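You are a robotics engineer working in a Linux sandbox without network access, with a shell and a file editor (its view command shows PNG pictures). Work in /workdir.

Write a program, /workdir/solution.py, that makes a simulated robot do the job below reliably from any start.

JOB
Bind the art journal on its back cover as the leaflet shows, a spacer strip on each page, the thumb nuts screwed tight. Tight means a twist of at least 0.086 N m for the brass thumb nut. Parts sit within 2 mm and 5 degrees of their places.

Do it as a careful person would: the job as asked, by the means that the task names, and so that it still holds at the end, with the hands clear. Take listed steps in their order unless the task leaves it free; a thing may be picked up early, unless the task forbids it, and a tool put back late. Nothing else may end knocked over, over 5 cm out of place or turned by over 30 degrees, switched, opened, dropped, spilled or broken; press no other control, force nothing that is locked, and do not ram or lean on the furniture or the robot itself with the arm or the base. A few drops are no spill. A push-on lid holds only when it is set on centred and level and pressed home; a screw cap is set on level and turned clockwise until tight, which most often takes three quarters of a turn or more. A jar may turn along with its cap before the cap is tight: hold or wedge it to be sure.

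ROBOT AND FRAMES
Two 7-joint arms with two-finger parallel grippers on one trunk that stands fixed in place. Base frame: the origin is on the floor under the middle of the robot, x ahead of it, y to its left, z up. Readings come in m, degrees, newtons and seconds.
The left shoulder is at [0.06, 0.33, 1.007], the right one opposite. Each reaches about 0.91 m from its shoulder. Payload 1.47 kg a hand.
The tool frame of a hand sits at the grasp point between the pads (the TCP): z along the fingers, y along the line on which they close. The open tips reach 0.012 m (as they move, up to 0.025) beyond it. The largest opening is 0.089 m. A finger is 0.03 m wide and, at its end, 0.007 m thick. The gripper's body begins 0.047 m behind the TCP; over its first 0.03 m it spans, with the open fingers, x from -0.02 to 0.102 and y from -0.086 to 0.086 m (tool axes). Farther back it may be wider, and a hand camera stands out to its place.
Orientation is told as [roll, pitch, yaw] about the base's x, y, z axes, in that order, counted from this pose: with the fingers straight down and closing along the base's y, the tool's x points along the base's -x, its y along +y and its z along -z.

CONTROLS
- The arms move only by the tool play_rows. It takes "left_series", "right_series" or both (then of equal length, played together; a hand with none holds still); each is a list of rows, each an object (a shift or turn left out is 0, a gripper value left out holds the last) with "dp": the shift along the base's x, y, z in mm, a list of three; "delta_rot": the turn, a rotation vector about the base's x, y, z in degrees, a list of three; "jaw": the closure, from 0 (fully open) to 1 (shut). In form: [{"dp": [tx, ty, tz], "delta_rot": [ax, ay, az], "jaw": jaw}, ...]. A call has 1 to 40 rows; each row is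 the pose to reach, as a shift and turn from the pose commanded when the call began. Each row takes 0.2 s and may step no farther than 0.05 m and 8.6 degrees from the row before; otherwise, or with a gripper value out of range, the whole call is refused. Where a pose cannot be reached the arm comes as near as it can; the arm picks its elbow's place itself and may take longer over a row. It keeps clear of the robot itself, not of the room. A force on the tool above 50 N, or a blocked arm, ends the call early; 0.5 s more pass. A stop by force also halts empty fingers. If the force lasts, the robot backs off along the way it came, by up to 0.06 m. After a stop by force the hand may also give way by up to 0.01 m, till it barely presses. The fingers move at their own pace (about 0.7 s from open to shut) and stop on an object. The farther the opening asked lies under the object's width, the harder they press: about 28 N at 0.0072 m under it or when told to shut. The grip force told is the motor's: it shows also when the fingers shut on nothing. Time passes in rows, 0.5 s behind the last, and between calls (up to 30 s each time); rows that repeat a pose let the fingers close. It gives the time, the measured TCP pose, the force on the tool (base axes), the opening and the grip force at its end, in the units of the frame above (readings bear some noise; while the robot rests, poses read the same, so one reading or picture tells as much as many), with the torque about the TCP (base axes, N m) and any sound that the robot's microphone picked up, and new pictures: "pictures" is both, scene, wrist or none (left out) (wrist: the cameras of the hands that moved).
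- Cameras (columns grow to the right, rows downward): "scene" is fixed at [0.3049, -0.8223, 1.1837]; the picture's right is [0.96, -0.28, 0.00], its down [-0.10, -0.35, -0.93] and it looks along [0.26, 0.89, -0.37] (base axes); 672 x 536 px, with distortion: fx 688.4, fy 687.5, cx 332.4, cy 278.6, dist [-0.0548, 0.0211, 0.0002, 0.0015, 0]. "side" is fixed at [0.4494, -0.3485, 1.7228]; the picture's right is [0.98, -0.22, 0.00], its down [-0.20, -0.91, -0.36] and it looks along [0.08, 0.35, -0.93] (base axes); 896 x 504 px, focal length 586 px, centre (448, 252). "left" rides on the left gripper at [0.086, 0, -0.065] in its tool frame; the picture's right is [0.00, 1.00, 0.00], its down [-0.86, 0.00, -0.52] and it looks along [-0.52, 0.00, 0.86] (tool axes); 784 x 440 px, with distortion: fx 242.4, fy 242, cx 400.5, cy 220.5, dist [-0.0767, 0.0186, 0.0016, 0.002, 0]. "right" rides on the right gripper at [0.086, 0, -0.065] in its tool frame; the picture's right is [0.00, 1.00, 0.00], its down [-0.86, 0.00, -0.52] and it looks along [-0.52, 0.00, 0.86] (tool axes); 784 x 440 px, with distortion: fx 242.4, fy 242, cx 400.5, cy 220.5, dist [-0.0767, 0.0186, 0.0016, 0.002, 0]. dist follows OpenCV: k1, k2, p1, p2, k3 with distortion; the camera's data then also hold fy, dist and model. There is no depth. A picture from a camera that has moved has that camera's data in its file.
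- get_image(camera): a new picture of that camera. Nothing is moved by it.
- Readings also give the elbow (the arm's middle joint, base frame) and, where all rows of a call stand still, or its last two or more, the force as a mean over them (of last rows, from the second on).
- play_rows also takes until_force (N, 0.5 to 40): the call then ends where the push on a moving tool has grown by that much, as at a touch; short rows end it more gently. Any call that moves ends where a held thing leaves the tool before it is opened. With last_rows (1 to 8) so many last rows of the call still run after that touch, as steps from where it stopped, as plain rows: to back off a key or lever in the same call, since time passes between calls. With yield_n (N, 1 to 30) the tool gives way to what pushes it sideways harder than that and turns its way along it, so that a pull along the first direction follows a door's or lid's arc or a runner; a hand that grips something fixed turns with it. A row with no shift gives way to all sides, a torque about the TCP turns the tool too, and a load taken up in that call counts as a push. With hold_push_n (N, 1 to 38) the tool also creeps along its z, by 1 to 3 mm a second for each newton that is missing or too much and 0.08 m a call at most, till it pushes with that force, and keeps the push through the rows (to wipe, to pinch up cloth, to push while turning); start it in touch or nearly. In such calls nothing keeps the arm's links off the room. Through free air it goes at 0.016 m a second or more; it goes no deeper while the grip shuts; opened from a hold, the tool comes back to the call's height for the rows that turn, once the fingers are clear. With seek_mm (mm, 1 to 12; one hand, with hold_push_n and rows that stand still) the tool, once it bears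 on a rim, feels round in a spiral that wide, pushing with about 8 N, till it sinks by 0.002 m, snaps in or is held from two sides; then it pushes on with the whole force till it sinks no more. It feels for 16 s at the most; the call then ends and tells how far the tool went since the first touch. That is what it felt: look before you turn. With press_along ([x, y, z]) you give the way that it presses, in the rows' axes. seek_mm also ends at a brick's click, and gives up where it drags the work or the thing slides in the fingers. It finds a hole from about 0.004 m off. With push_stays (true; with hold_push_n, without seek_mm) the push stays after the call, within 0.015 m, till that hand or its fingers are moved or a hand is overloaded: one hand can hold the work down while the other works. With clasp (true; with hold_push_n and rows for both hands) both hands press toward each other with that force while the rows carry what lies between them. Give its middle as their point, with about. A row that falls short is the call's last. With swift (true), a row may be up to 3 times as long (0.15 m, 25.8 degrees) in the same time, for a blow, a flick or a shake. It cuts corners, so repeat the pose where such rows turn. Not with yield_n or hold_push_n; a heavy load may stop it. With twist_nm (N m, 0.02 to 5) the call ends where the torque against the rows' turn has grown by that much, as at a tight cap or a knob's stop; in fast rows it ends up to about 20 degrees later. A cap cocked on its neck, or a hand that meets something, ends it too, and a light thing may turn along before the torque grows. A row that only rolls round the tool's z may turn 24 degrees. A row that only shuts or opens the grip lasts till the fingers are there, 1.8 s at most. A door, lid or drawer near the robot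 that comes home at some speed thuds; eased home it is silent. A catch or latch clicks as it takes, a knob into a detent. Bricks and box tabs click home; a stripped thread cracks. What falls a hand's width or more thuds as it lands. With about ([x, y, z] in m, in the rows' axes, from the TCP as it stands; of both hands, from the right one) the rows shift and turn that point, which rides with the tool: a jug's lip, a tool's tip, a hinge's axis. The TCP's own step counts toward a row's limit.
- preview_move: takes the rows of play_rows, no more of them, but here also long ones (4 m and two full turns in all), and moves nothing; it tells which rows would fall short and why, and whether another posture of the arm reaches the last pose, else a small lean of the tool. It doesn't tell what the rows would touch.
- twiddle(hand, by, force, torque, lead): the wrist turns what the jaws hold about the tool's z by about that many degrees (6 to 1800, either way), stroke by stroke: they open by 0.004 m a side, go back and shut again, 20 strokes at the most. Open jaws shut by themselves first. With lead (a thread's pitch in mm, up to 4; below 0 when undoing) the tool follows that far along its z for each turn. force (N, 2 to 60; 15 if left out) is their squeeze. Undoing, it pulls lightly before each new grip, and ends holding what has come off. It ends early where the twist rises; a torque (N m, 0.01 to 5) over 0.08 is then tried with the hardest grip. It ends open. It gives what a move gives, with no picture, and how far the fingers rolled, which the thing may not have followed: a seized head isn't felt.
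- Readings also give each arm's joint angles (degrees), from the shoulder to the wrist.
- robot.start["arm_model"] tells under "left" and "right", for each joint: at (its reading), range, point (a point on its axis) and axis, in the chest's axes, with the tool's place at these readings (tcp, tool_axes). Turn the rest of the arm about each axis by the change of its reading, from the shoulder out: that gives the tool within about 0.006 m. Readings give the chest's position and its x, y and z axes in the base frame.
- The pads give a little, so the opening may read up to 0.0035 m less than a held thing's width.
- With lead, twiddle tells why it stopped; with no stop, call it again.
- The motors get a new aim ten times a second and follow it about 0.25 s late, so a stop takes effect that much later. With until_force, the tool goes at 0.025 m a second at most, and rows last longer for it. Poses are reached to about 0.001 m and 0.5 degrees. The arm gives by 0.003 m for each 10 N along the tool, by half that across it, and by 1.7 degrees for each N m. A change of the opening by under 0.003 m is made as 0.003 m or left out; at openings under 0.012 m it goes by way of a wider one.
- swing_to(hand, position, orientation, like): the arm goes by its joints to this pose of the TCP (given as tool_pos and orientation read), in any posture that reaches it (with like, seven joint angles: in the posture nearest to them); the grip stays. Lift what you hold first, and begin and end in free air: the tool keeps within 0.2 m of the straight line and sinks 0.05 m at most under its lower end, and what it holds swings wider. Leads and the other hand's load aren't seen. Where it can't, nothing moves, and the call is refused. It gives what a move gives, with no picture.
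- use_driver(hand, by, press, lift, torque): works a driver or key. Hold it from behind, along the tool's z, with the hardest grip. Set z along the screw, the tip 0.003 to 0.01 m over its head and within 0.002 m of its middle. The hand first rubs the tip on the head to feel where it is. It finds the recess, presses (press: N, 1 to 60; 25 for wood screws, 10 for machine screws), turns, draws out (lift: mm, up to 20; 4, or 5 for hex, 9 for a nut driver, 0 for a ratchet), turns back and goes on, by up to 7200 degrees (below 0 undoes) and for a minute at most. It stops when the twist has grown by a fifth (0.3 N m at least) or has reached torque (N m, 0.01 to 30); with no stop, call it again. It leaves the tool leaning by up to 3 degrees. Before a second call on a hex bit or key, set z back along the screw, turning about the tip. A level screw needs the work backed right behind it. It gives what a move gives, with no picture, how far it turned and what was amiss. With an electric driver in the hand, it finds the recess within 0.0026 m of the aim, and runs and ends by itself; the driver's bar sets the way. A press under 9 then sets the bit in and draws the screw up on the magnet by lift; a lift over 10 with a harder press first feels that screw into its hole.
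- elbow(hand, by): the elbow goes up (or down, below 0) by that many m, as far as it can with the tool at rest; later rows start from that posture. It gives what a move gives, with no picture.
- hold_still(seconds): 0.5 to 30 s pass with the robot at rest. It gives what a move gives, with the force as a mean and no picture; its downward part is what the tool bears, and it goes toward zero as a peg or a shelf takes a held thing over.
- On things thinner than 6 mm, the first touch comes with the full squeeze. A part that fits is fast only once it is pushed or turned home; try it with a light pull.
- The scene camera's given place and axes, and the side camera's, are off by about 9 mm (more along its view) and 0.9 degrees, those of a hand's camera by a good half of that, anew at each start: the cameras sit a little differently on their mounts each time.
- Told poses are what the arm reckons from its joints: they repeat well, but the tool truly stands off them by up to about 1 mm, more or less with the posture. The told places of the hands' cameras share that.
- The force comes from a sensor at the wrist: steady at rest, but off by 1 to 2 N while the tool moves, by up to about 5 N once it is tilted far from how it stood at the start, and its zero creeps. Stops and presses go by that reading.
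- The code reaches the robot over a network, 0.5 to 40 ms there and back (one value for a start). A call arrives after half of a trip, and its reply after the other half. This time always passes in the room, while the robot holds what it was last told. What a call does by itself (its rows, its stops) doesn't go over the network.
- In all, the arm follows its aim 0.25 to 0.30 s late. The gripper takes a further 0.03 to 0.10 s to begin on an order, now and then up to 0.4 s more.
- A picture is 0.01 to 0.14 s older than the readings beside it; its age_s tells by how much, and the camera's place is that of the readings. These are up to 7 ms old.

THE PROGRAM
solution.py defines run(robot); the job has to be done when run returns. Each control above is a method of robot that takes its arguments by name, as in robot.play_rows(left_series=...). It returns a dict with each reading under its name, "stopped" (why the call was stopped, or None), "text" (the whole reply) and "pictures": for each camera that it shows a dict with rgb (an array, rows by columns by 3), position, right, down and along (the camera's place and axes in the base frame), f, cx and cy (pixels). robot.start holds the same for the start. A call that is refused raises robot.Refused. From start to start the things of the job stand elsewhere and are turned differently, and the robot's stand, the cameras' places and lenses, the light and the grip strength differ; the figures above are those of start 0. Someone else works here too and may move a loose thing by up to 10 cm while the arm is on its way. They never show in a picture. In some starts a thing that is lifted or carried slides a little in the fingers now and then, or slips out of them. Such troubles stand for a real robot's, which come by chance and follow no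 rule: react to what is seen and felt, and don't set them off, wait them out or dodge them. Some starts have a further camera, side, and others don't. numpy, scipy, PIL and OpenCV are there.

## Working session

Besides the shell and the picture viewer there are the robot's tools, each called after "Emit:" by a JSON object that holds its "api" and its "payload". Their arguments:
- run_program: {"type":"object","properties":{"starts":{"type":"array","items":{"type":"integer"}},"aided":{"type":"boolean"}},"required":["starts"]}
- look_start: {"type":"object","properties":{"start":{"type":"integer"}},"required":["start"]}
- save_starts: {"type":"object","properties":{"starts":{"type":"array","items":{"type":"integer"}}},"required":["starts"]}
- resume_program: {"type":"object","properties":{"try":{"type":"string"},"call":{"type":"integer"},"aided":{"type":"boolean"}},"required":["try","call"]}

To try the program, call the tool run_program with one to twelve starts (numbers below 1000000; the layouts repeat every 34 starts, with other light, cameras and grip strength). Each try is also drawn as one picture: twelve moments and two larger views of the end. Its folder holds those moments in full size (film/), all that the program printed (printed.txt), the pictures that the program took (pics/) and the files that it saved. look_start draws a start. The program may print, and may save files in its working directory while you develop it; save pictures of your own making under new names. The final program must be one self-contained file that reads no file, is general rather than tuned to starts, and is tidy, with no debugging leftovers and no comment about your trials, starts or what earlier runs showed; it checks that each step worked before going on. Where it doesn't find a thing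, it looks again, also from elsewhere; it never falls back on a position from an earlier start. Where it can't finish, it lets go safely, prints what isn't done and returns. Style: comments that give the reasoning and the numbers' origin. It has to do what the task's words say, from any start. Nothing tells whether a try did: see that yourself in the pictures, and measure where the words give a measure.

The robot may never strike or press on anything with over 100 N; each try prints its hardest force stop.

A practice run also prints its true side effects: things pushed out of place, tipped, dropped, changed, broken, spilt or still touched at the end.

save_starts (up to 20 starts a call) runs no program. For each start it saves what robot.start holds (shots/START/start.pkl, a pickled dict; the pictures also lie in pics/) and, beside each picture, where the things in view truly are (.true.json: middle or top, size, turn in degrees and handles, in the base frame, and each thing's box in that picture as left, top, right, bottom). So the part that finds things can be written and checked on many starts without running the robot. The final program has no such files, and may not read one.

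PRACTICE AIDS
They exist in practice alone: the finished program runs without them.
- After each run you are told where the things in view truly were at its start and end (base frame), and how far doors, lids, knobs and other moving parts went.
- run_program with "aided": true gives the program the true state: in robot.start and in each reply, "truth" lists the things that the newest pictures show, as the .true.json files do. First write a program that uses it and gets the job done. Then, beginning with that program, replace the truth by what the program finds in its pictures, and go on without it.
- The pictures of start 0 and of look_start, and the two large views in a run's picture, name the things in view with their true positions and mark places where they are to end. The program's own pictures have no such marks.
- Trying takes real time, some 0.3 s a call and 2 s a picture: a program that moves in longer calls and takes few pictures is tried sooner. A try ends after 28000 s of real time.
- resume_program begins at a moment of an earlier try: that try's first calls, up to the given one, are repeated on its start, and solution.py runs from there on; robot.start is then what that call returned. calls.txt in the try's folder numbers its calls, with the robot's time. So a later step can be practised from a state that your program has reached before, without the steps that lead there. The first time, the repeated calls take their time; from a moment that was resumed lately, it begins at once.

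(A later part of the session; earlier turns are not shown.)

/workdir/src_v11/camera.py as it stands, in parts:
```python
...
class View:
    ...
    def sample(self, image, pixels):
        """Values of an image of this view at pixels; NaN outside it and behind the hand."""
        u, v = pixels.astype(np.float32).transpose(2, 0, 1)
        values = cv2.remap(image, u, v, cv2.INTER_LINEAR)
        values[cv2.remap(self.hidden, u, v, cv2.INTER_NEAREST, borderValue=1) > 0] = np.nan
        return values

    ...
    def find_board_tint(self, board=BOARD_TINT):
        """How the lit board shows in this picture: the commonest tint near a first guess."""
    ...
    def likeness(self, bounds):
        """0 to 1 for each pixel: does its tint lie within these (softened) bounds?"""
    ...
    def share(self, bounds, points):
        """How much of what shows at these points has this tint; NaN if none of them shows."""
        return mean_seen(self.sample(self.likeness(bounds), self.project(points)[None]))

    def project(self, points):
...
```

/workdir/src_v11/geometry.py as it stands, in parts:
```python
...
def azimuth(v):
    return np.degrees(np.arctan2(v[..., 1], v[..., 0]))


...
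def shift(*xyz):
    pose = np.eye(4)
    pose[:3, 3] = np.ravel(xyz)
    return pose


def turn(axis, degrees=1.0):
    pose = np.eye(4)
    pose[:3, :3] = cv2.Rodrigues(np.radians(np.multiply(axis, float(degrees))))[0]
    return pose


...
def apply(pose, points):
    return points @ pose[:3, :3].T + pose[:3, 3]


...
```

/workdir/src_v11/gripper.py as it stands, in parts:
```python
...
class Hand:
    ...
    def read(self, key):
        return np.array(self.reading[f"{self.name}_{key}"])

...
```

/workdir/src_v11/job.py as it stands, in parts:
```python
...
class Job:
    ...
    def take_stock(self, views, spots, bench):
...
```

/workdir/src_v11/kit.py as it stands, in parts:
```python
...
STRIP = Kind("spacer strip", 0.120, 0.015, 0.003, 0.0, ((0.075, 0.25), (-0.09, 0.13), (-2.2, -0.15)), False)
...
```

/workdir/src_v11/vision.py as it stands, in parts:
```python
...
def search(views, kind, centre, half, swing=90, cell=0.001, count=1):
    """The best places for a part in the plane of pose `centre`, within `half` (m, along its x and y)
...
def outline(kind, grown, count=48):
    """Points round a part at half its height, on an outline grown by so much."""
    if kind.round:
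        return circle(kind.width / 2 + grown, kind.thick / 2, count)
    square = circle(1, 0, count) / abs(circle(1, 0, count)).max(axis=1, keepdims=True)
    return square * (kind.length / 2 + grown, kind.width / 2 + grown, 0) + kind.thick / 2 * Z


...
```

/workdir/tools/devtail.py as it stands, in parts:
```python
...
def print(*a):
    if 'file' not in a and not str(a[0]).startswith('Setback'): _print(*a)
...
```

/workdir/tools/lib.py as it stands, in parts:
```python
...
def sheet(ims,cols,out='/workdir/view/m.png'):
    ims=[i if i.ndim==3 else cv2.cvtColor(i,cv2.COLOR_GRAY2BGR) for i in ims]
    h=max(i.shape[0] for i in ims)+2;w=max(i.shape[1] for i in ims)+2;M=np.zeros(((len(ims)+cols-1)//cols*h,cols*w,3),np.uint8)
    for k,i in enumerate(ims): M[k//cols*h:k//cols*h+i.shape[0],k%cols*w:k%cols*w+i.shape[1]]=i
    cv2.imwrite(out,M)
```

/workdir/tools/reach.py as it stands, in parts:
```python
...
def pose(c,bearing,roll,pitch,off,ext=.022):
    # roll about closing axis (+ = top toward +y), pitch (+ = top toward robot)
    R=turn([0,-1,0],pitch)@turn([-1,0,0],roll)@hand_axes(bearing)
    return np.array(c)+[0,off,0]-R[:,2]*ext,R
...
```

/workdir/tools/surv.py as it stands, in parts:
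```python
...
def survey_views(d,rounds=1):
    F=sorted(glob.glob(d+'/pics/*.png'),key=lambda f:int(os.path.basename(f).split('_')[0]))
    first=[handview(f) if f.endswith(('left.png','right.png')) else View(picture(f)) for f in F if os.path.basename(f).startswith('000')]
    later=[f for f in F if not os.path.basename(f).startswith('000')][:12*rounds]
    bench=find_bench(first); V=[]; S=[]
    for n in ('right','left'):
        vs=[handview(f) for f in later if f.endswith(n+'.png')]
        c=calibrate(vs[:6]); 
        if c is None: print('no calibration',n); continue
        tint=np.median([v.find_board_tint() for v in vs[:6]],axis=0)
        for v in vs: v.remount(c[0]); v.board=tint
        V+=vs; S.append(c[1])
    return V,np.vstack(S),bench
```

```bash
cd /workdir; cat runs/029_start195782/printed.txt; sed -n 150,520p src/job.py
```

```text
Not done, since the spacer strip cannot be found. Still to be put on: spacer strip, front cover, washer, washer, thumb nut, thumb nut.
            raise Setback(f"the {part.kind.name} is not where it was")
        before, part.pose = part.pose, spine_side(views, part.kind, pose)
        if distance(before, part.pose) > 0.008 or before[:3, 0] @ part.pose[:3, 0] < 0:
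            raise Setback(f"the {part.kind.name} lies otherwise than it did")

    def fit_book(self, views, moved):
        """Measure the book by its top sheets, given a guess of how it has moved. Tells whether they lie as they should."""
        sheets = [part for part in self.stack if not part.kind.round]
        # A strip is too narrow to tell its own height, so the page under it comes first.
        sheets = sheets[-2:] if sheets[-1].kind is STRIP else sheets[-1:]
        places, sure = [], False
        for sheet, slack in zip(sheets, (0.002, 0.001)):
            fit = see_stacked(views, sheet.kind, moved @ sheet.pose, slack)
            sure = shows(views, sheet.kind, fit) and tilt(fit.pose) < 4
            if sure:
                moved = level(fit.pose) @ invert(sheet.pose)
                places.append(moved @ self.stack[0].pose)
        if sure:
            moved = level(np.mean(places, axis=0)) @ invert(self.stack[0].pose)
            for part in self.stack:
                part.pose = moved @ part.pose
        self.book_seen_by = self.hand if sure else None
        return sure

    def see_book(self):
        """Measure the book with the hand that is to work on it: it has play in its brackets, and each arm has
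        its own small errors. One view confuses farther with lower, so there are two, about a quarter turn apart."""
        hand = self.hand
        views = [hand.look(), self.look_at(self.stack[0].pose[:3, 3], 0 if abs(hand.bearing) > 45 else -90 * hand.side, 0.07)]
        return self.fit_book(views, np.eye(4))

    def find_book(self):
        """Look for a book that has been nudged, from three sides. Failing that too, it is taken to lie
        where it last did: the posts are felt for in any case."""
        sheet = [part for part in self.stack if part.kind.spine][-1]
        views = self.look_about(sheet.pose[:3, 3])
        _, place = search(views, sheet.kind, sheet.pose, (0.04, 0.04), swing=15)[0]
        for hidden in np.linspace(0, STRIP.width, 4):   # a strip may hide the page's spine
            if self.fit_book(views, place @ shift(0, hidden, 0) @ invert(sheet.pose)):
                return

    def seat(self, kind, post):
        """Where the next part is to lie."""
        height = sum(part.kind.thick for part in self.stack if not part.kind.round) + (WASHER.thick if kind is NUT else 0)
        return self.stack[0].pose @ shift(post, BACK.spine - kind.spine, height)

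    def free_places(self, part):
        """Where a part can be laid down, the nearest to the robot first: on empty rests or, if it is round, between them."""
        kinds = (STRIP,) if part.kind is STRIP else (*PAGES, FRONT)
        homes = [other.home for other in self.stack + self.loose if other.kind in kinds]
        free = [home for home in homes if not any(covers(kinds[-1], home, other.pose[:3, 3], 0.012) for other in self.others(part))]
        return [home @ shift(0, 0, -REST * part.kind.round) @ turn(Z, half)
                for home in sorted(free, key=lambda home: home[0, 3]) for half in (0, 180)]

    # ----- Moving about -----

    def call(self, hand):
        """One hand works at a time; the other waits out of its way."""
        if self.hand is not hand:
            self.park()
        self.hand = hand

    def park(self):
        if self.hand:
            if self.room:
                self.travel(self.hand.parking, WIDEST)
            self.hand.move(self.hand.parking, WIDEST)
            self.hand = None

    def travel(self, goal, opening=None, load=None):
        """Go up to cruising height and over to above the goal. `load` is the kind of part that is held."""
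        hand = self.hand
        points = np.vstack([hand_points(hand.opening), hand_points(opening or hand.opening)]
                           + ([apply(self.hold, body_of(load))] if load else []))
        up = self.room.cruising(hand.aim, points, load)
        stopped = hand.move(up, step=0.015) if distance(up, hand.aim) > 0.002 else None
        if stopped == FELL_SHORT:   # at the end of its reach, an arm gets higher only by drawing in
            stopped = hand.move(shift(0.04 * unit((hand.shoulder - up[:3, 3]) * (1, 1, 0))) @ up, step=0.015)
        stopped = stopped or hand.play(self.room.way(hand, goal, points, load), opening)
        if stopped:
            raise Setback(f"the {hand.name} arm was stopped: {stopped}")

    # ----- Taking and laying down -----

    def planner(self, part):
        return Planner(self.hands, self.hand, self.room, self.stack + self.loose, part)

    def pick(self, part, grasp):
        """Look at the part from above and from close by, and take it."""
        hand, grip, kind, planner = grasp.hand, grasp.grip, part.kind, self.planner(part)
        self.travel(planner.settled(grasp), grip.opening)
        part.missed.append(planner.settled(grasp))   # until it is held
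        views = [hand.look()]
        self.locate(part, views)
        above = np.ptp(apply(part.pose, body_of(kind))[:, 2]) + 0.016
        hand.move(shift(0, 0, above) @ planner.settled(grasp), step=0.02)
        self.locate(part, views + [hand.look()])
        pose, part.lost = planner.settled(grasp), True
        # On a bare top the pads get hold only with their very tips, so they go on until they feel it,
        # to some 3 mm under the part; but not if it lies on its like, which they would take along.
        deeper = max(0.0, 0.0055 - overlap_of(kind, part.pose, grip, pose))
        deeper *= not any(straddles(pose, grip, other) for other in self.others(part))
        if hand.sink(shift(0, 0, -deeper) @ pose) > 0.0055:
            raise Setback(f"the fingers met something beside the {kind.name}")
        if not hand.grip(grip.kind):
            hand.set_jaws(grip.opening)
            raise Setback(f"the {kind.name} was not gripped")
        part.missed = []
        # The pads draw the part onto their middle line; along them it stays where it was seen.
        along, _, up = (grip.pose @ invert(hand.measured) @ as_gripped(kind, part.pose)[1])[:3, 3]
        self.hold = invert(grip.pose) @ shift(along, 0, up) @ turn(Z, -grasp.facing)

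    def carry(self, part, goal):
        """Bring the held part to above the hand's goal."""
        try:
            self.travel(goal, load=part.kind)
        finally:
            part.pose = self.hand.measured @ self.hold

    def lay_down(self, part):
        """Lay the held part on a free place: a sheet near the robot and with its spine as on the book,
        where it is taken best; a round part near by. How a nut then lies has to be seen."""
        hand, kind, opening = self.hand, part.kind, part.kind.width + APPROACH

        def cost(place):
            unlike = 50 * distance(place, part.pose) if kind.round else -500 * kind.spine * place[:3, 0] @ self.stack[0].pose[:3, 0]
            return strain(hand, place @ invert(self.hold), self.room, opening) + 200 * place[0, 3] + unlike

        place = min((place @ turn(Z, by) for place in self.free_places(part) for by in range(0, 180, 15 if kind.round else 180)), key=cost)
        pose = place @ invert(self.hold)
        self.carry(part, pose)
        hand.sink(shift(0, 0, -0.015) @ pose)
        part.pose, part.lost = place, kind is NUT or hand.read("gripper_width") < kind.width - 0.007
        self.let_go(opening)

    def let_go(self, opening):
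        self.hold = None
        self.hand.set_jaws(opening)

    def relay(self, part):
        """Move a part that lies aslant, or too far off for a true grip, to where it can be taken well.
        If the pads have little or no room beside it, push it to where they have."""
        if part.pose is part.home:   # so far it has been seen from afar only
            self.find(part)
        planner, grasp = self.planner(part), None
        if planner.grasp(part.pose, rough=True):
            grasps = (planner.grasp(part.pose, place, rough=True) for place in self.free_places(part)[:6])
            grasp = min(filter(None, grasps), key=lambda grasp: grasp.cost + 200 * grasp.seat[0, 3], default=None)
        # Each grasp and each push that has not helped speaks for the other.
        doubt = grasp.cost + 60 * len(part.missed) - 40 * len(part.aimed_at) if grasp else np.inf
        push = planner.push() if doubt > 120 else None
        if push and push.cost < doubt - 50:
            self.push(part, push)
            raise Setback(f"the {part.kind.name} had to be pushed clear")
        if not grasp:
            part.lost = True
            raise Setback(f"the {part.kind.name} cannot be got at")
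        self.call(grasp.hand)
        self.pick(part, grasp)
        if part.kind is NUT:   # let go at a slant, it falls onto the face that is nearest to the ground
            self.hold[:3, :3] = (turn(Y, -righting(self.hand.measured, part.pose)) @ self.hold)[:3, :3]
        self.lay_down(part)

    def push(self, part, push):
        hand, way = push.hand, unit(push.by)
        self.call(hand)
        self.travel(push.pose, PUSHING)
        self.book_seen_by, part.missed, part.lost = None, [], True
        part.aimed_at.append(part.pose[:3, 3] + push.by)
        hand.move(shift(0, 0, np.ptp(apply(part.pose, body_of(part.kind))[:, 2]) + 0.015) @ push.pose, step=0.01)
        # The tips feel for the ground and glide just above it. 3 N stop them: little more would slide the board.
        deeper = 0.003 * push.on_ground
        if hand.sink(shift(0, 0, -deeper) @ push.pose) < deeper + 0.003:
            hand.rise(0.0007)
            start = hand.aim
            hand.move(shift(push.by + RUN_UP * way) @ start, step=0.002, until_force=3)
            part.pose = shift(hand.aim[:3, 3] - start[:3, 3] - RUN_UP * way) @ part.pose
            hand.move(shift(-0.003 * way) @ hand.aim)
        hand.rise(0.005, opening=0.012)

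    # ----- The steps -----

    def bring(self, part, post):
        """Take a part and set it on its post or posts."""
        def plan():
            hides_book = covers(BACK, self.stack[0].pose, part.pose[:3, 3], 0.02) and not part.kind.round
            if not (part.lost or is_aslant(part.kind, part.pose) or hides_book or len(part.missed) > 1):
                return self.planner(part).grasp(part.pose, seat)

        seat = self.seat(part.kind, post)
        grasp = plan()
        if not grasp:
            self.relay(part)
            grasp = plan()
        if not grasp:
            raise Setback(f"the {part.kind.name} cannot be brought to the book yet")
        self.call(grasp.hand)
        if self.book_seen_by is not grasp.hand:
            self.travel(grasp.seat @ turn(Z, grasp.facing) @ grasp.grip.pose, WIDEST)
            if not self.see_book():
                self.find_book()
                self.call(grasp.hand)
            grasp = grasp._replace(seat=self.seat(part.kind, post) @ invert(seat) @ grasp.seat)
        self.pick(part, grasp)
        self.book_seen_by = None
        (self.set_on if part.kind is NUT else self.thread)(part, grasp)

    def offer(self, part, grasp):
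        """Hold the part over the posts and see how it lies in the fingers. Returns the hand's pose with it seated."""
        hand, seat, facing = self.hand, grasp.seat, turn(Z, grasp.facing)
        self.carry(part, seat @ invert(self.hold))
        view = hand.look()
        if not hand.holds(part.kind):
            raise Setback(f"the {part.kind.name} slipped from the fingers")
        self.hold = invert(hand.measured) @ see_held(view, grasp.grip, hand.measured @ self.hold @ facing).pose @ invert(facing)
        if hand.spare_reach(seat @ invert(self.hold)) < 0.0005:
            raise Setback(f"the {part.kind.name} has slid in the fingers so that the arm falls short")
        return seat @ invert(self.hold)

    def thread(self, part, grasp):
        """Lower a sheet or a washer over the posts and let go of it on the stack."""
        hand, kind = self.hand, part.kind
        tips, shoulders = self.stack[0].pose[2, 3] - grasp.seat[2, 3] + np.array([POST_TOP, SHOULDER])
        seated = self.offer(part, grasp)
        # The fingertips reach below the part and land first; it slides the rest of the way by its own weight.
        landed = grasp.seat[2, 3] - apply(seated, hand_points(kind.width))[:, 2].min()
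        for aside in PECKS:
            goal = shift(*aside, 0) @ seated
            hand.move(shift(0, 0, tips + 0.003) @ goal, step=0.01)
            height = hand.sink(goal)
            if not hand.holds(kind):
                raise Setback(f"the {kind.name} slipped from the fingers")
            if height < (tips + max(shoulders, landed)) / 2:
                break
        else:
            raise Setback(f"the {kind.name} did not go over the posts")
        # A sheet has to get past the shoulders, where its holes have 0.5 mm of play, and on until a finger
        # is on the page beneath or on its collage: let go higher up, a page tips and jams.
        enough = min(landed + ART + 0.0025, max(shoulders - 0.0022, landed * (kind is STRIP) + 0.001))
        for _ in range(3):
            if height > enough and hand.holds(kind) and not kind.round:
                height = hand.seek(goal)
        part.pose, part.lost = grasp.seat, not hand.holds(kind)
        self.let_go(kind.width + 0.012)

    def press_spine(self, sheet):
        """Press a sheet that hangs on the posts down onto the stack, with the fingertips between its holes."""
        hand, kind = self.hand, sheet.kind
        goal = choose_stance(hand, self.room, sheet.pose @ shift(0, kind.spine, kind.thick - 0.003), (0, 180))
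        self.travel(goal, PUSHING)
        self.book_seen_by = None
        hand.move(shift(0, 0, self.room.level + POST_TOP + 0.012 - sheet.pose[2, 3]) @ goal, step=0.01)
        height = hand.sink(goal)
        for _ in range(4):
            if height > 0.0055:
                height = hand.seek(goal)
        hand.rise(0.005, opening=0.012)
        if height > 0.0055:
            sheet.lost = True
            raise Setback(f"the {kind.name} does not go down the posts")

    def press_home(self, washer):
        """A washer is let go above the post's shoulder and may hang on it, 2.3 mm too high. Feel its
        top against the cover with the fingertips astride the post, and rub it down if it does."""
        hand = self.hand
        goal = choose_stance(hand, self.room, shift(0, 0, -0.005) @ washer.pose, range(-180, 180, 15))
        self.travel(goal, WASHER.width + 0.012)
        hand.move(shift(0, 0, 0.013) @ goal, step=0.01)
        cover = hand.sink(goal)
        hand.rise(0.009)
        hand.set_jaws(0.010)
        height = hand.rub_down(goal, cover + WASHER.thick + 0.001, [0.0024] * 4) - cover
        if not WASHER.thick / 2 < height < WASHER.thick + 0.001:
            washer.lost = True
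            raise Setback("the washer does not lie on the cover")

    def set_on(self, nut, grasp):
        """Set a nut on its post and start it on its thread. It mirrors what is round it and the pads hide
        its sides, so how it lies in the fingers is felt rather than seen."""
        hand = self.hand
        tips = self.stack[0].pose[2, 3] + POST_TOP - grasp.seat[2, 3]
        sunk = shift(0, 0, tips - NUT_SINKS - 0.005) @ grasp.seat @ invert(self.hold)
        self.carry(nut, sunk)
        # The nut sinks lower with its hole on the tip than with its rim.
        on_rim = shift(0.0055 * sunk[:3, 1]) @ sunk
        hand.move(shift(0, 0, NUT_SINKS + 0.012) @ on_rim, step=0.01)
        rim = hand.sink(on_rim)
        hand.rise(0.003)
        if not hand.holds(NUT):
            raise Setback("the nut slipped from the fingers")
        if rim < NUT_SINKS / 2:
            raise Setback("the nut did not meet its post")
        hand.move(shift(0, 0, rim + 0.003) @ sunk)
        if hand.rub_down(sunk, rim - NUT_SINKS / 2, (0.0024, 0.0034, 0.0044, 0.0034)) > rim - NUT_SINKS / 2 or not hand.holds(NUT):
            raise Setback("the nut did not go onto its post")
        axis = level(hand.measured @ self.hold)
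        hand.play(stroke(axis, invert(axis) @ hand.aim, 60, press=0.001))
        nut.pose, nut.lost = shift(*axis[:2, 3], grasp.seat[2, 3]), False
        self.let_go(NUT.width + 0.010)

    def tighten(self, nut):
        """Turn a nut down in strokes. It has come down when the twist stops a stroke, and then a slow turn twice over."""
        hand = self.hand
        grip, start, sweep = choose_stroke(hand, self.room, nut.pose)
        axis = shift(0, 0, 0.002) @ nut.pose   # halfway down its thread
        first = axis @ turn(Z, start) @ grip.pose
        self.travel(first, NUT.width + 0.010)
        nut.lost = True
        if hand.move(first, step=0.004, until_force=5):
            raise Setback("the fingers met something beside the nut")

        def turned():
            return max(bearing_and_lean(first)[0] - hand.bearing, 0.0)

        stops = 0
        for _ in range(0, 9 * 360, sweep):   # the thread has six turns
            if not hand.grip(NUT):
                hand.set_jaws(NUT.width + 0.010)
                raise Setback("the nut is not on its post")
            while stops < 3 and turned() < sweep - 16:
                grip = invert(axis) @ hand.aim
                poses = stroke(axis, grip, 16, step=2, press=0) if stops else stroke(axis, grip, sweep - turned())
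                stops = stops + 1 if hand.play(poses, twist_nm=SNUG) else 0
            if stops == 3:
                hand.play(stroke(axis, invert(axis) @ hand.aim, 16, step=2, press=0), twist_nm=TIGHT)
            hand.set_jaws(NUT.width + 0.010)
            if stops == 3:
                nut.lost = False
                return
            hand.play(stroke(axis, invert(axis) @ first, turned(), press=0)[-2::-1] + [first])
        raise Setback("the nut does not get tight")

    def add(self, kind, post):
        """Put a part of this kind on the stack: the one nearest to the book, so that none is
        carried over its like, and of two as near, the one on the side of the hand at work."""
        shoulder = (self.hand or self.hands[0]).shoulder
        part = min((part for part in self.loose if part.kind is kind),
                   key=lambda part: distance(part.pose, self.stack[0].pose) + 0.2 * np.linalg.norm(part.pose[:3, 3] - shoulder))
        for _ in range(16):
            try:
                self.place(part, post)
                self.loose.remove(part)
                self.stack.append(part)
                return
            except (Setback, self.robot.Refused, ValueError) as setback:   # the last: a picture held too little for a fit
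                print(f"Setback: {setback}")
                self.empty_hand(part)
        raise Defeat(f"the {kind.name} could not be put on")

    def place(self, part, post):
        kind = part.kind
        if part.lost:
            self.find(part)
        seat = self.seat(kind, post)
        if is_threaded(kind, part.pose, seat):
            part.pose = shift(*part.pose[:2, 3], seat[2, 3]) if kind.round else seat
            # The hand that has found it there may not get down to it.
            self.call(min(self.hands, key=lambda hand: np.linalg.norm(hand.shoulder - part.pose[:3, 3])))
            if not kind.round:
                self.press_spine(part)
        else:
            self.bring(part, post)
            if not (kind.round or part.lost):
                self.travel(self.hand.aim, WIDEST)
                self.stack.append(part)
                part.lost = not self.see_book()
                self.stack.pop()
        if part.lost:
            raise Setback(f"the {kind.name} does not show flat on the book")
        if kind.round:
            (self.tighten if kind is NUT else self.press_home)(part)
```

```bash
cd /workdir; cat src/vision.py; ls runs/029_start195782/pics/*.png | wc -l; tail -150 runs/029_start195782/calls.txt | cut -c1-160 | head -70
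```

```text
# ---------------------------------------------------------------------------------------------
# Seeing a part: its tint tells roughly where it is, and its edges tell to a few tenths of a mm.
# ---------------------------------------------------------------------------------------------
PLAIN = 0.8   # a match of tint this good proves a part even if its edges are faint, as those of brass on wood can be


def plan_view(views, tints, plane, half, cell):
    """Lay the views over one another on a plane. For each tint: +1 where it shows, -1 where not, 0 unseen."""
    xs, ys = (np.arange(-int(h / cell), int(h / cell) + 1) * cell for h in half)
    points = apply(plane, np.dstack([*np.meshgrid(xs, ys), np.zeros((len(ys), len(xs)))]))
    total, weights = np.zeros((len(tints), len(ys), len(xs)), np.float32), 1e-9
    for view in views:
        pixels, sight = view.project(points), view.origin - points
        shown = np.array([view.sample(view.likeness(tint), pixels) for tint in tints])
        # A view counts by the pixels that it spends on a cell.
        weight = ~np.isnan(shown[0]) * view.focal[0] ** 2 * abs(sight @ plane[:3, 2]) / np.linalg.norm(sight, axis=2) ** 3
        total += (2 * np.nan_to_num(shown) - 1) * weight
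        weights = weights + weight
    return (total / weights).astype(np.float32), points


def stencil(kind, degrees, cell):
    """Weights that sum to +1/2 over a part's outline and to -1/2 over a band around it."""
    band = max(0.004, 2 * cell)
    gap = kind.thick / 4   # seen at a slant, a thick part covers more than its footprint
    steps = int((np.hypot(kind.length, kind.width) / 2 + 2 * band) / cell)
    x, y = np.meshgrid(*[np.arange(-steps, steps + 1) * cell] * 2)
    if kind.round:
        outside = np.hypot(x, y) - kind.width / 2
    else:
        c, s = np.cos(np.radians(degrees)), np.sin(np.radians(degrees))
        outside = np.maximum(abs(c * x + s * y) - kind.length / 2, abs(c * y - s * x) - kind.width / 2)
    inner, near, far = (ramp(outside, limit + cell / 2, limit - cell / 2) for limit in (0, gap, gap + band))
    around = far - near
    return (inner / inner.sum() - around / around.sum()).astype(np.float32) / 2


def search(views, kind, centre, half, swing=90, cell=0.001, count=1):
    """The best places for a part in the plane of pose `centre`, within `half` (m, along its x and y)
    and `swing` degrees of it, as (score, pose), the best first. An empty board scores 0, a perfect match 1."""
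    to_top = shift(0, 0, kind.thick * (0.5 if kind is NUT else 1.0))
    margin = np.hypot(kind.length, kind.width) / 2 + 0.005
    (shown,), points = plan_view(views, [kind.tint], centre @ to_top, np.add(half, margin), cell)
    angles = [0.0] if kind.round else np.arange(-swing, swing + 1, 3.0)
    best, angle = np.full(shown.shape, -1.0), np.zeros(shown.shape)
    for degrees in angles:
        score = cv2.filter2D(shown, -1, stencil(kind, degrees, cell), borderType=cv2.BORDER_CONSTANT)
        angle[score > best] = degrees
        best = np.maximum(best, score)
    local = apply(invert(centre), points)
    best[(abs(local[..., :2]) > np.add(half, cell)).any(axis=2)] = -1.0
    found = []
    for _ in range(count):
        spot = np.unravel_index(np.argmax(best), best.shape)
        pose = centre @ shift(*local[spot][:2], 0) @ turn(Z, angle[spot])
        found.append((best[spot], pose))
        apart = abs(apply(invert(pose), points)[..., :2])
        best[(apart < 0.9 * np.array([kind.length, kind.width])).all(axis=2)] = -1.0
    return found


def edges_of(kind, pose, view):
    """Points on the edges that a part shows to this view (in the part's frame), the edges' outward
    normals in the picture, and on which of the part's four sides each point lies."""
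    corners = corners_of(kind.length, kind.width, kind.thick, kind.round)
    if kind is WASHER:
        corners = np.vstack([circle(kind.width / 2 - inset, z) for inset, z in
                             ((CHAMFER, 0), (0, CHAMFER), (0, kind.thick - CHAMFER), (CHAMFER, kind.thick))])
    local = (apply(pose, corners) - view.origin) @ view.axes
    hull = corners[cv2.convexHull((1000 * local[:, :2] / local[:, 2:]).astype(np.float32), returnPoints=False)[:, 0]]
    loops = [hull, circle(HOLE / 2, kind.thick, 24)] if kind is WASHER else [hull]
    segments = [ends for loop in loops for ends in zip(loop, np.roll(loop, -1, axis=0))]
    points, ahead = [], []
    for a, b in segments:
        length = np.linalg.norm(b - a)
        steps = max(30 if length > 0.014 else 1, round(length / 0.0015))   # a strip's short ends must count too
        points += [a + (b - a) * (i + 0.5) / steps for i in range(steps)]
        ahead += [(b - a) / length * 1e-4] * steps
    points = np.array(points)
    along = unit(view.project(apply(pose, points + ahead)) - view.project(apply(pose, points)))
    sides = np.round(azimuth(points / (kind.length, kind.width, 1)) / 90) % 4
    return points, np.c_[along[:, 1], -along[:, 0]], sides


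def sharpness(inner, outer):
    """The step in colour across an edge, as a share of the brightness there."""
    return np.linalg.norm(outer - inner, axis=-1) / ((inner + outer).mean(axis=-1) / 2 + 30)


def best_on_edges(views, kind, poses, handicaps):
    """Of these neighbouring poses, the one whose edges lie on the sharpest steps of colour, side by side."""
    scores = []
    for view in views:
        points, normals, sides = edges_of(kind, poses[np.argmin(handicaps)], view)
        pixels = np.vstack([view.project(placed(some, points)).astype(np.float32) for some in np.array_split(poses, 10)])
        sharp = np.nan_to_num(sharpness(*(view.sample(view.colour, pixels + k * normals) for k in (-0.7, 0.7))), nan=0.02)
        scores += [(sharp / (sharp + 0.12))[:, sides == side].mean(axis=1) for side in np.unique(sides)]
    return poses[np.argmax(np.mean(scores, axis=0) - handicaps)]


def edge_offsets(view, kind, pixels, normals, window):
    """How far out along each normal the part's edge lies (pixels), and how clear it is (0 to 1; NaN unseen).

    The edge is the steepest change of colour, preferring one where the part's own hue ends.
    """
    steps = np.arange(-window - 3, window + 3.01, 0.5)
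    line = pixels[:, None] + normals[:, None] * steps[:, None]
    colour, alike = view.sample(view.colour, line), view.sample(view.likeness(kind.tint), line)
    seen = ~np.isnan(alike[:, abs(steps) <= 1.5]).any(axis=1)
    span = len(steps) - 12

    def at(values, k):
        return values[:, 6 + k:6 + k + span]

    slope = np.nan_to_num(np.linalg.norm(at(colour, 1) - at(colour, -1), axis=2))
    slope /= np.nan_to_num(colour).mean(axis=(1, 2))[:, None] + 30
    ends = np.clip(sum(np.nan_to_num(at(alike, -k) - at(alike, k)) for k in (3, 4, 5, 6)) / 4, 0, 1)
    peak = (slope >= np.roll(slope, 1, axis=1)) & (slope > np.roll(slope, -1, axis=1))
    peak[:, [0, -1]] = False
    score = peak * slope / (slope + 0.08) * (0.25 + ends) * np.exp(-0.5 * (steps[6:-6] / (1.2 * window)) ** 2)
    rows, best = np.arange(len(pixels)), score.argmax(axis=1).clip(1, span - 2)
    before, top, after = (slope[rows, best + k] for k in (-1, 0, 1))
    offset = steps[6 + best] + 0.25 * np.clip((after - before) / np.maximum(2 * top - before - after, 1e-6), -1, 1)
    clear = peak[rows, best] * ramp(top, 0.02, 0.06) * (0.6 + 0.4 * ramp(ends[rows, best], 0.1, 0.5))
    return offset, np.where(seen, clear, np.nan)


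Fit = namedtuple("Fit", "pose support seen doubt bias")


def fit_outline(views, kind, pose, slack, windows=(7, 5, 3, 2, 1.5)):
    """Lay a part's outline on its edges in the views. `slack` is how far the pose may be off:
    along its own x, y, z (m) and about them (degrees). A seventh unknown takes up the fraction of a
    pixel by which blur moves all edges outward or inward."""
    def moved(x):
        return pose @ shift(x[:3]) @ turn(x[3:6])

    slack = np.r_[slack, 0.15]
    x, nudges = np.zeros(7), np.diag([1e-4] * 3 + [0.1] * 3 + [0])[:6]
    for window in windows:
        slopes, offsets, clear, sides = [], [], [], []
        for view in views:
            points, normals, side = edges_of(kind, moved(x), view)
            pixels = view.project(apply(moved(x), points))
            offset, weight = edge_offsets(view, kind, pixels + x[6] * normals, normals, window)
            slopes.append(np.transpose([((view.project(apply(moved(x + n), points)) - pixels) * normals).sum(1) / n.max()
                                        for n in nudges] + [np.ones(len(points))]))
            offsets.append(offset)
            clear.append(weight)
            sides.append(side)
        slopes, offsets, clear, sides = map(np.concatenate, (slopes, offsets, clear, sides))
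        step = np.zeros(7)
        for width in np.linspace(1.0, 0.4, 6) * window:
            # Neighbouring points share their errors, so each counts as good to 1.5 pixels only.
            weight = np.nan_to_num(clear) / (1 + ((offsets - slopes @ step) / width) ** 2) ** 2 / 1.5 ** 2
            normal = slopes.T @ (slopes * weight[:, None]) + np.diag(slack ** -2.0)
            step = np.linalg.solve(normal, slopes.T @ (weight * offsets) - x / slack ** 2)
        x = x + step
    agree = clear * (abs(offsets - slopes @ step) < 0.8)
    seen = [agree[(sides == side) & ~np.isnan(agree)] for side in range(4)]
    support = np.array([a.mean() if len(a) >= 5 else np.nan for a in seen])
    return Fit(moved(x), support, np.mean(~np.isnan(agree)), np.sqrt(np.diag(np.linalg.inv(normal)))[:6], x[6])


def spine_side(views, kind, pose):
    """The pose or its half turn, whichever has the holes (on the back cover: the posts) where they show."""
    def evidence(pose):
        if kind is BACK:
            shafts = np.array([(x, kind.spine, z) for x in POSTS for z in np.linspace(0.008, POST_TOP, 15)])
            return mean_seen([view.share(NUT.tint, apply(pose, shafts)) for view in views])
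        return mean_seen([np.median(sharpness(*(view.sample(view.colour, view.project(apply(pose, ring))[None]) for ring in rings)))
                          for view in views for x in POSTS
                          for rings in [[circle(r * HOLE, kind.thick, 16) + (x, kind.spine, 0) for r in (0.25, 0.75)]]])

    other = pose @ turn(Z, 180)
    return other if kind.spine and evidence(other) > evidence(pose) + 0.2 else pose


def is_sure(fit):
    """Three sides of a part at least show an edge where the fitted outline runs."""
    return np.sum(fit.support > 0.45) >= min(3, np.isfinite(fit.support).sum()) >= 2


def see_held(view, grip, pose):
    """Where a part is between the pads. They fix it crosswise, but it may slide and tip between them."""
    kind, pivot = grip.kind, shift(grip.offset, 0, 0)
    grid = np.array(list(product(np.arange(-0.012, 0.0121, 0.0005), [0] if kind.round else np.arange(-8, 8.1),
                                 np.arange(-0.006, 0.0061, 0.001))))
    poses = np.array([pose @ pivot @ shift(x, 0, z) @ turn(Y, tip) @ invert(pivot) for x, tip, z in grid])
    # One view can hardly tell along from down for a small part; of the two, down is the likelier slide.
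    pose = best_on_edges([view], kind, poses, 0.04 * np.linalg.norm(grid / (0.004, 8, 0.008), axis=1))
    return fit_outline([view], kind, pose, (0.0007, 0.0005, 0.001, 1, 1, 1), (2.5, 2, 1.5))


def see_stacked(views, kind, pose, slack):
    """Where a sheet lies on the book, if within 3 mm sideways and `slack` in height of the pose."""
    aside = np.arange(-0.003, 0.0031, 0.0005)
    grid = np.array(list(product(aside, aside, np.linspace(-slack, slack, 5), (-1, 0, 1))))
    poses = np.array([pose @ shift(x, y, z) @ turn(Z, yaw) for x, y, z, yaw in grid])
    pose = best_on_edges(views, kind, poses, 0.02 * np.linalg.norm(grid / (0.003, 0.003, slack, 2), axis=1))
    return fit_outline(views, kind, pose, (0.001, 0.001, slack / 2, 0.7, 0.3, 1), (2.5, 2, 1.5))


def shows(views, kind, fit):
    """Whether the part is there: its edges where they were fitted, and its tint within them."""
    inside = apply(fit.pose, outline(kind, -0.003))
    return is_sure(fit) and mean_seen([view.share(kind.tint, inside) for view in views]) > 0.3


def see_near(views, kind, pose):
    """The part, if it lies about where this pose says, and still does in the newest view; else None."""
    score, place = search(views, kind, pose, (max(kind.length / 4, 0.008), 0.008), swing=9)[0]
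    fits = [fit_outline(views, kind, guess, (0.003, 0.003, 0.002, 0.7, 0.7, 2)) for guess in (pose, place)]
    fits = [fit for fit in fits if shows(views[-1:], kind, fit) or score > PLAIN and distance(fit.pose, place) < 0.003]
    return max(fits, key=lambda fit: np.nansum(fit.support)).pose if fits else None


def outline(kind, grown, count=48):
    """Points round a part at half its height, on an outline grown by so much."""
    if kind.round:
        return circle(kind.width / 2 + grown, kind.thick / 2, count)
    square = circle(1, 0, count) / abs(circle(1, 0, count)).max(axis=1, keepdims=True)
    return square * (kind.length / 2 + grown, kind.width / 2 + grown, 0) + kind.thick / 2 * Z


def lean_to_fit(views, kind, pose):
    """From a level guess, shift and tilt a part until its tint shows within its outline and not round it.
    Each round draws poses round the best tenth of the last. Returns the score, as of search(), and the pose."""
    grown = np.array([-0.005, -0.0025, -0.0007, 0.0018, 0.003, 0.005])
    points, weights = np.vstack([outline(kind, by) for by in grown]), np.repeat(-np.sign(grown), 48) / (48 * len(grown))
    random = np.random.default_rng(0)
    mean, spread = np.zeros(6), np.diag([0.007, 0.007, 0.007, 20, 15, 6]) ** 2
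    for _ in range(14):
        drawn = random.multivariate_normal(mean, spread, 300)
        poses = np.array([pose @ shift(x[:3]) @ turn(x[3:] * (1, 1, not kind.round)) for x in drawn])
        shown = [2 * view.sample(view.likeness(kind.tint), view.project(placed(poses, points))) - 1 for view in views]
        scores = np.nan_to_num(shown).mean(axis=0) @ weights
        best = drawn[np.argsort(scores)[-30:]]
        mean, spread = best.mean(axis=0), 0.8 * np.cov(best.T) + 0.3 * spread
    return scores.max(), poses[scores.argmax()]


def dome_up(views, pose):
    """A nut's pose or its reverse, whichever has the bore where a dark spot shows and the dome where none does.
    The bore is 50 to 90 per cent darker than the face round it; the dome's darkest spot, under 30."""
    def evidence(pose):
        rings = placed(pose[None], np.vstack([circle(radius, 0, 16) for radius in (0.0005, 0.0015, 0.0025, 0.0035, 0.0055)]))
        shown = [view.sample(view.colour, view.project(rings))[0].mean(axis=1)
                 for view in views if unit(pose[:3, 3] - view.origin) @ pose[:3, 2] > 0.3]
        return np.nan_to_num(mean_seen([1 - bright[:-16].min() / np.median(bright[-16:]) for bright in shown]) - 0.4)

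    return max(pose, pose @ shift(0, 0, NUT.thick) @ turn(X, 180), key=evidence)


def fit_nut(views, pose):
    """A nut near this level pose. It stands on an end unless it fits well, and clearly better, on its side."""
    standing = fit_outline(views, NUT, pose, (0.003, 0.003, 0.003, 0.1, 0.1, 2))
    middle = shift(0, 0, NUT.thick / 2)
    lying = max((fit_outline(views, NUT, pose @ middle @ turn(Z, yaw) @ turn(Y, 90) @ invert(middle), (0.003, 0.003, 0.003, 15, 15, 2))
                 for yaw in range(0, 180, 20)), key=lambda fit: np.nansum(fit.support))
    fit = lying if mean_seen(lying.support) > np.fmax(0.65, mean_seen(standing.support) + 0.12) else standing
    return fit._replace(pose=dome_up(views, fit.pose))


def fit_aslant(views, kind, pose):
    """A sheet or washer near this pose. Across a narrow one a tilt hardly shows,
    so that is taken to lie flat unless it then fits clearly worse."""
    fit = fit_outline(views, kind, pose, (0.003, 0.003, 0.003, 4, 4, 2), (5, 3, 2, 1.5))
    flat, tips = (level(fit.pose), 0.1) if kind.round else (unrolled(fit.pose), 4)
    flat = fit_outline(views, kind, flat, (0.002, 0.002, 0.002, 0.1, tips, 2), (3, 2, 1.5))
    return flat if kind.width < 0.02 and mean_seen(flat.support) > mean_seen(fit.support) - 0.12 else fit


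def see_astray(views, kind, around):
    """A part that was dropped or moved, within 12 cm of the level pose `around` at the height of the
    rests: it may lie on the table, on other parts or against the posts. None if it does not show."""
    hits = [hit for z in np.arange(-REST - BOARD, POST_TOP, BOARD)
            for hit in search(views, kind, around @ shift(0, 0, z), (0.12, 0.12), cell=0.002, count=2)]
    hits = [hit if kind is NUT else lean_to_fit(views, kind, hit[1]) for hit in sorted(hits, key=lambda hit: -hit[0])[:5]]
    for score, pose in sorted(hits, key=lambda hit: -hit[0]):
        fit = fit_nut(views, pose) if kind is NUT else fit_aslant(views, kind, pose)
        if score > (0.25 if is_sure(fit) else PLAIN):
            return fit.pose
    return None
112
271 417.4 s play_rows
272 418.4 s hold_still
273 418.4 s get_image
274 420.2 s play_rows
275 421.2 s hold_still
276 421.3 s get_image
277 424.1 s play_rows
278 425.1 s hold_still
279 425.1 s get_image
280 428.6 s play_rows
281 429.6 s hold_still
282 429.7 s get_image
283 434.9 s play_rows
284 435.7 s play_rows
285 439.1 s play_rows
286 440.1 s hold_still
287 440.1 s get_image
288 441.5 s play_rows
289 442.5 s hold_still
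290 442.6 s get_image
291 444.4 s play_rows
292 445.4 s hold_still
293 445.4 s get_image
294 447.2 s play_rows
295 448.2 s hold_still
296 448.3 s get_image
297 451.9 s play_rows
298 452.9 s hold_still
299 452.9 s get_image
300 456.3 s play_rows
301 457.3 s hold_still
302 457.4 s get_image
303 461.3 s play_rows
304 462.3 s hold_still
305 462.4 s get_image
306 466.1 s play_rows
307 467.1 s hold_still
308 467.2 s get_image
309 470.8 s play_rows
310 471.8 s hold_still
311 471.8 s get_image
312 480.2 s play_rows
313 481.7 s play_rows
314 483.7 s play_rows
315 484.8 s hold_still
316 484.8 s get_image
317 486.2 s play_rows
318 487.2 s hold_still
319 487.2 s get_image
320 489.2 s play_rows
321 490.2 s hold_still
322 490.2 s get_image
323 492.3 s play_rows
324 493.3 s hold_still
325 493.3 s get_image
326 496.1 s play_rows
327 497.1 s hold_still
328 497.2 s get_image
329 500.7 s play_rows
330 501.8 s hold_still
331 501.8 s get_image
332 507.0 s play_rows
333 507.8 s play_rows
334 510.0 s play_rows
335 511.0 s hold_still
336 511.0 s get_image
337 512.4 s play_rows
338 513.5 s hold_still
339 513.5 s get_image
340 515.3 s play_rows
```

View /workdir/runs/029_start195782/film.png

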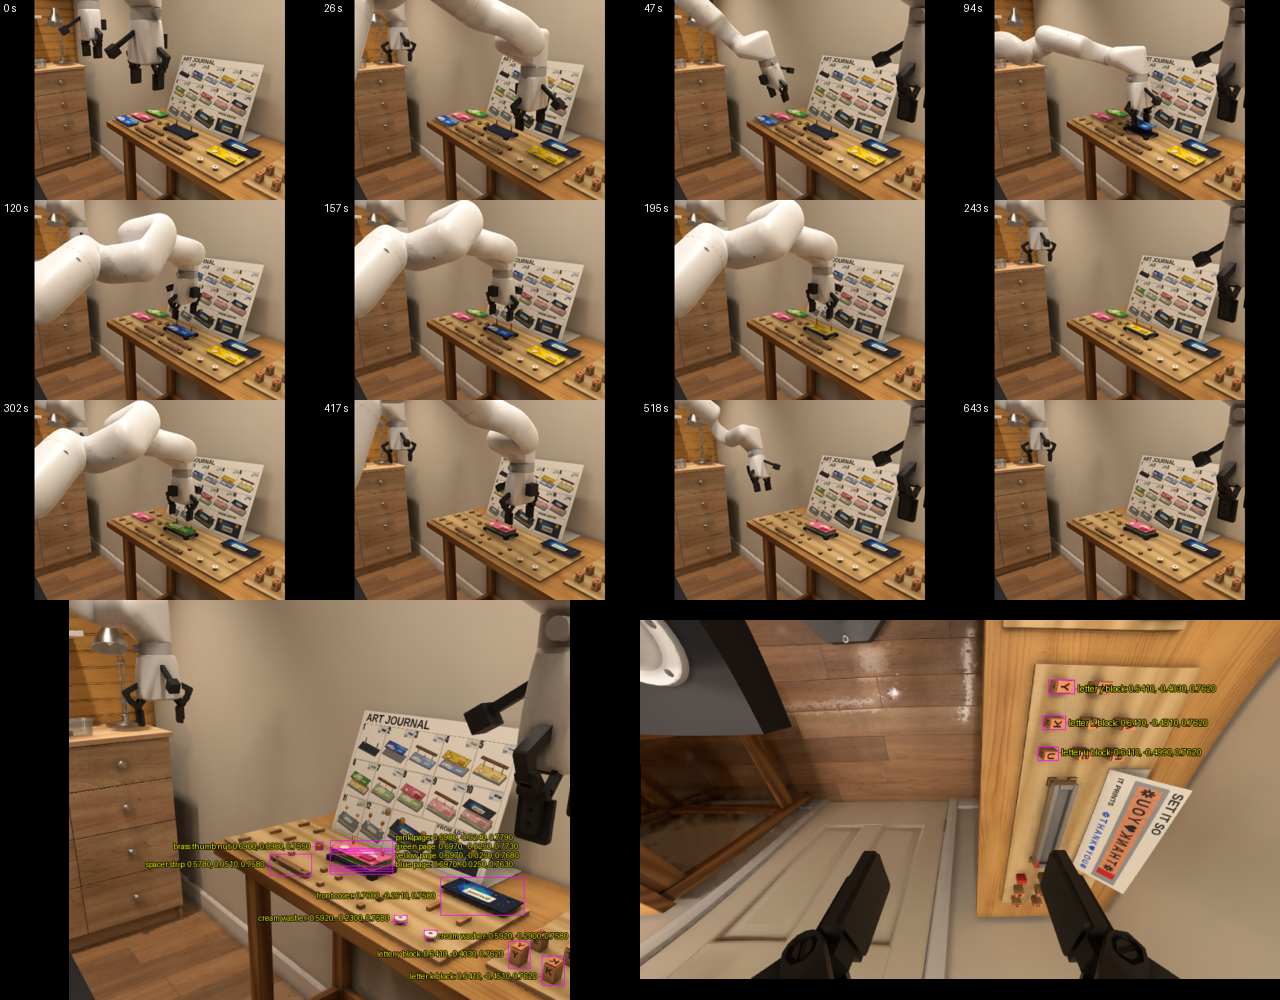

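```bash
cd /workdir; sed -i 's/tint=np.median(\[v.find_board_tint() for v in vs\[:6\]\],axis=0)/tint=board_tint_in(vs[:6],bench)/' tools/surv.py; ls runs/029_start195782/pics/*.png | xargs -n1 basename | sort -n | tr '\n' ' '; cat > /tmp/s3.py <<'E'
exec(open('/workdir/tools/surv.py').read())
V,S,bench=survey_views('/workdir/runs/029_start195782',1)
job=Job.__new__(Job); print(job.take_stock(V,S,bench),[(p.kind.name,(p.pose[:3,3]*1e3).round().tolist(),round(azimuth(p.pose[:3,0]))) for p in job.loose])
b=job.stack[0].pose@turn(Z,90)
print('board',V[0].board,V[6].board,[v.find_board_tint().round(2) for v in V])
for sc,p in search(V,STRIP,b@turn(Z,-90),(.42,.25),cell=.002,count=8): print(round(sc,2),p[:3,3]*1e3,azimuth(p[:3,0]))
for i,v in enumerate(V):
    o=[]
    for x,y in ((.578,.051),(.622,.051),(.578,-.101),(.6,.051)):
        pts=apply(shift(x,y,.759)@turn(Z,-90),outline(STRIP,-.005)); px=v.project(pts)[None]
        t=np.nanmedian(v.sample(v.tint,px)[0],axis=0); o.append(str(t.round(2))+'%.2f'%v.share(STRIP.tint,pts))
    print(i,' '.join(o))
ims=[]
for v in V[6:10]:
    ims+= [v.rgb[...,::-1][::1,100:700],(255*v.likeness(STRIP.tint)).astype(np.uint8)[:,100:700]]
sheet([cv2.resize(i,None,fx=.7,fy=.7) for i in ims],4)
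E
python3 /tmp/s3.py 2>&1 | grep -v Warn
```

```text
000_left.png 000_right.png 000_scene.png 000_side.png 006_right.png 009_right.png 013_right.png 016_right.png 020_right.png 024_right.png 029_left.png 033_left.png 036_left.png 040_left.png 044_left.png 047_left.png 051_left.png 055_left.png 060_left.png 063_left.png 071_left.png 084_left.png 087_left.png 094_right.png 097_right.png 102_right.png 105_right.png 112_right.png 120_right.png 124_right.png 128_right.png 132_right.png 139_right.png 149_right.png 152_right.png 157_right.png 160_right.png 167_right.png 186_right.png 189_right.png 195_left.png 198_left.png 203_left.png 206_left.png 213_left.png 220_left.png 224_left.png 229_right.png 233_right.png 237_right.png 240_right.png 247_right.png 254_right.png 257_right.png 263_left.png 266_left.png 270_left.png 274_left.png 280_left.png 288_left.png 291_left.png 294_left.png 297_left.png 301_left.png 306_right.png 309_right.png 313_right.png 316_right.png 319_right.png 322_right.png 328_left.png 331_left.png 334_left.png 337_left.png 340_left.png 343_left.png 346_left.png 350_left.png 353_left.png 358_right.png 361_right.png 364_right.png 368_right.png 371_right.png 374_right.png 379_left.png 382_left.png 385_left.png 389_left.png 392_left.png 395_left.png 398_left.png 401_left.png 404_left.png 410_right.png 413_right.png 416_right.png 419_right.png 422_right.png 425_right.png 431_left.png 434_left.png 437_left.png 440_left.png 443_left.png 446_left.png 449_left.png 452_left.png 456_left.png 459_left.png 462_left.png 465_left.png   t=np.nanmedian(v.sample(v.tint,px)[0],axis=0); o.append(str(t.round(2))+'%.2f'%v.share(STRIP.tint,pts))
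True [('blue page', [592.0, 211.0, 757.0], -90), ('spacer strip', [622.0, -102.0, 757.0], -90), ('spacer strip', [578.0, -102.0, 758.0], -90), ('spacer strip', [622.0, 51.0, 757.0], -90), ('spacer strip', [778.0, 88.0, 757.0], -93), ('yellow page', [676.0, -262.0, 758.0], -90), ('green page', [761.0, 211.0, 757.0], -90), ('pink page', [676.0, 211.0, 758.0], -90), ('front cover', [760.0, -262.0, 757.0], -90), ('washer', [592.0, -290.0, 757.0], -90), ('washer', [592.0, -230.0, 758.0], -90), ('thumb nut', [690.0, 98.0, 749.0], -90), ('thumb nut', [708.0, 66.0, 749.0], -90)]
board [ 0.237 -0.435  5.035] [ 0.095 -0.404  5.461] [array([ 0.24, -0.43,  5.11], dtype=float32), array([ 0.24, -0.44,  5.03], dtype=float32), array([ 0.24, -0.44,  4.95], dtype=float32), array([ 0.24, -0.43,  5.12], dtype=float32), array([ 0.23, -0.43,  5.04], dtype=float32), array([ 0.24, -0.44,  4.96], dtype=float32), array([ 0.16, -0.42,  5.4 ], dtype=float32), array([ 0.15, -0.41,  5.41], dtype=float32), array([ 0.16, -0.4 ,  5.39], dtype=float32), array([ 0.12, -0.39,  5.43], dtype=float32), array([ 0.1 , -0.41,  5.46], dtype=float32), array([ 0.21, -0.42,  5.31], dtype=float32)]
0.82 [ 622.068 -101.907  757.324] -90.01403636274604
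0.79 [ 578.068 -101.896  757.324] -90.01403636274604
0.53 [622.106  52.093 757.324] -90.01403636274604
0.51 [778.114  88.055 757.324] -93.01403636274605
0.47 [712.143 206.071 757.324] -90.01403636274604
0.37 [632.161 280.091 757.324] 179.98596363725397
0.33 [640.145 212.089 757.324] -90.01403636274604
0.29 [592.108  60.1   757.324] -93.01403636274605
0 [nan nan nan]nan [nan nan nan]nan [ 0.13 -0.01 -0.6 ]0.99 [nan nan nan]nan
1 [nan nan nan]nan [nan nan nan]nan [ 0.13  0.   -0.49]0.95 [nan nan nan]nan
2 [nan nan nan]nan [nan nan nan]nan [ 0.13 -0.01 -0.59]0.98 [nan nan nan]nan
3 [ 0.13 -0.   -0.29]1.00 [nan nan nan]nan [ 0.13 -0.01 -0.31]0.99 [nan nan nan]nan
4 [ 0.12 -0.01 -0.45]0.99 [ 0.12 -0.01 -0.43]0.99 [ 0.12  0.   -0.53]0.97 [ 0.03 -0.04 -0.25]0.00
5 [ 0.12  0.   -0.49]0.83 [ 0.12 -0.   -0.49]0.84 [ 0.12 -0.01 -0.57]0.96 [ 0.03 -0.02 -0.26]0.00
6 [ 0.23 -0.   -0.49]0.71 [ 0.22 -0.01 -0.38]0.76 [nan nan nan]nan [ 0.11  0.01 -0.13]0.29
7 [ 0.22 -0.01 -0.42]0.82 [ 0.22 -0.   -0.44]0.77 [nan nan nan]nan [ 0.1   0.04 -0.16]0.50
8 [ 0.22 -0.01 -0.42]0.77 [ 0.23  0.   -0.43]0.76 [nan nan nan]nan [ 0.12  0.   -0.2 ]0.72
9 [ 0.22 -0.01 -0.39]0.78 [ 0.22 -0.   -0.4 ]0.78 [ 0.17 -0.01 -0.29]0.62 [ 0.11  0.   -0.15]0.53
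10 [ 0.22 -0.01 -0.34]0.75 [ 0.22 -0.01 -0.35]0.74 [ 0.22 -0.02 -0.29]0.76 [ 0.1  -0.01 -0.12]0.32
11 [ 0.22 -0.01 -0.41]0.81 [ 0.22 -0.01 -0.42]0.83 [ 0.21 -0.02 -0.35]0.85 [ 0.11 -0.01 -0.15]0.55
```

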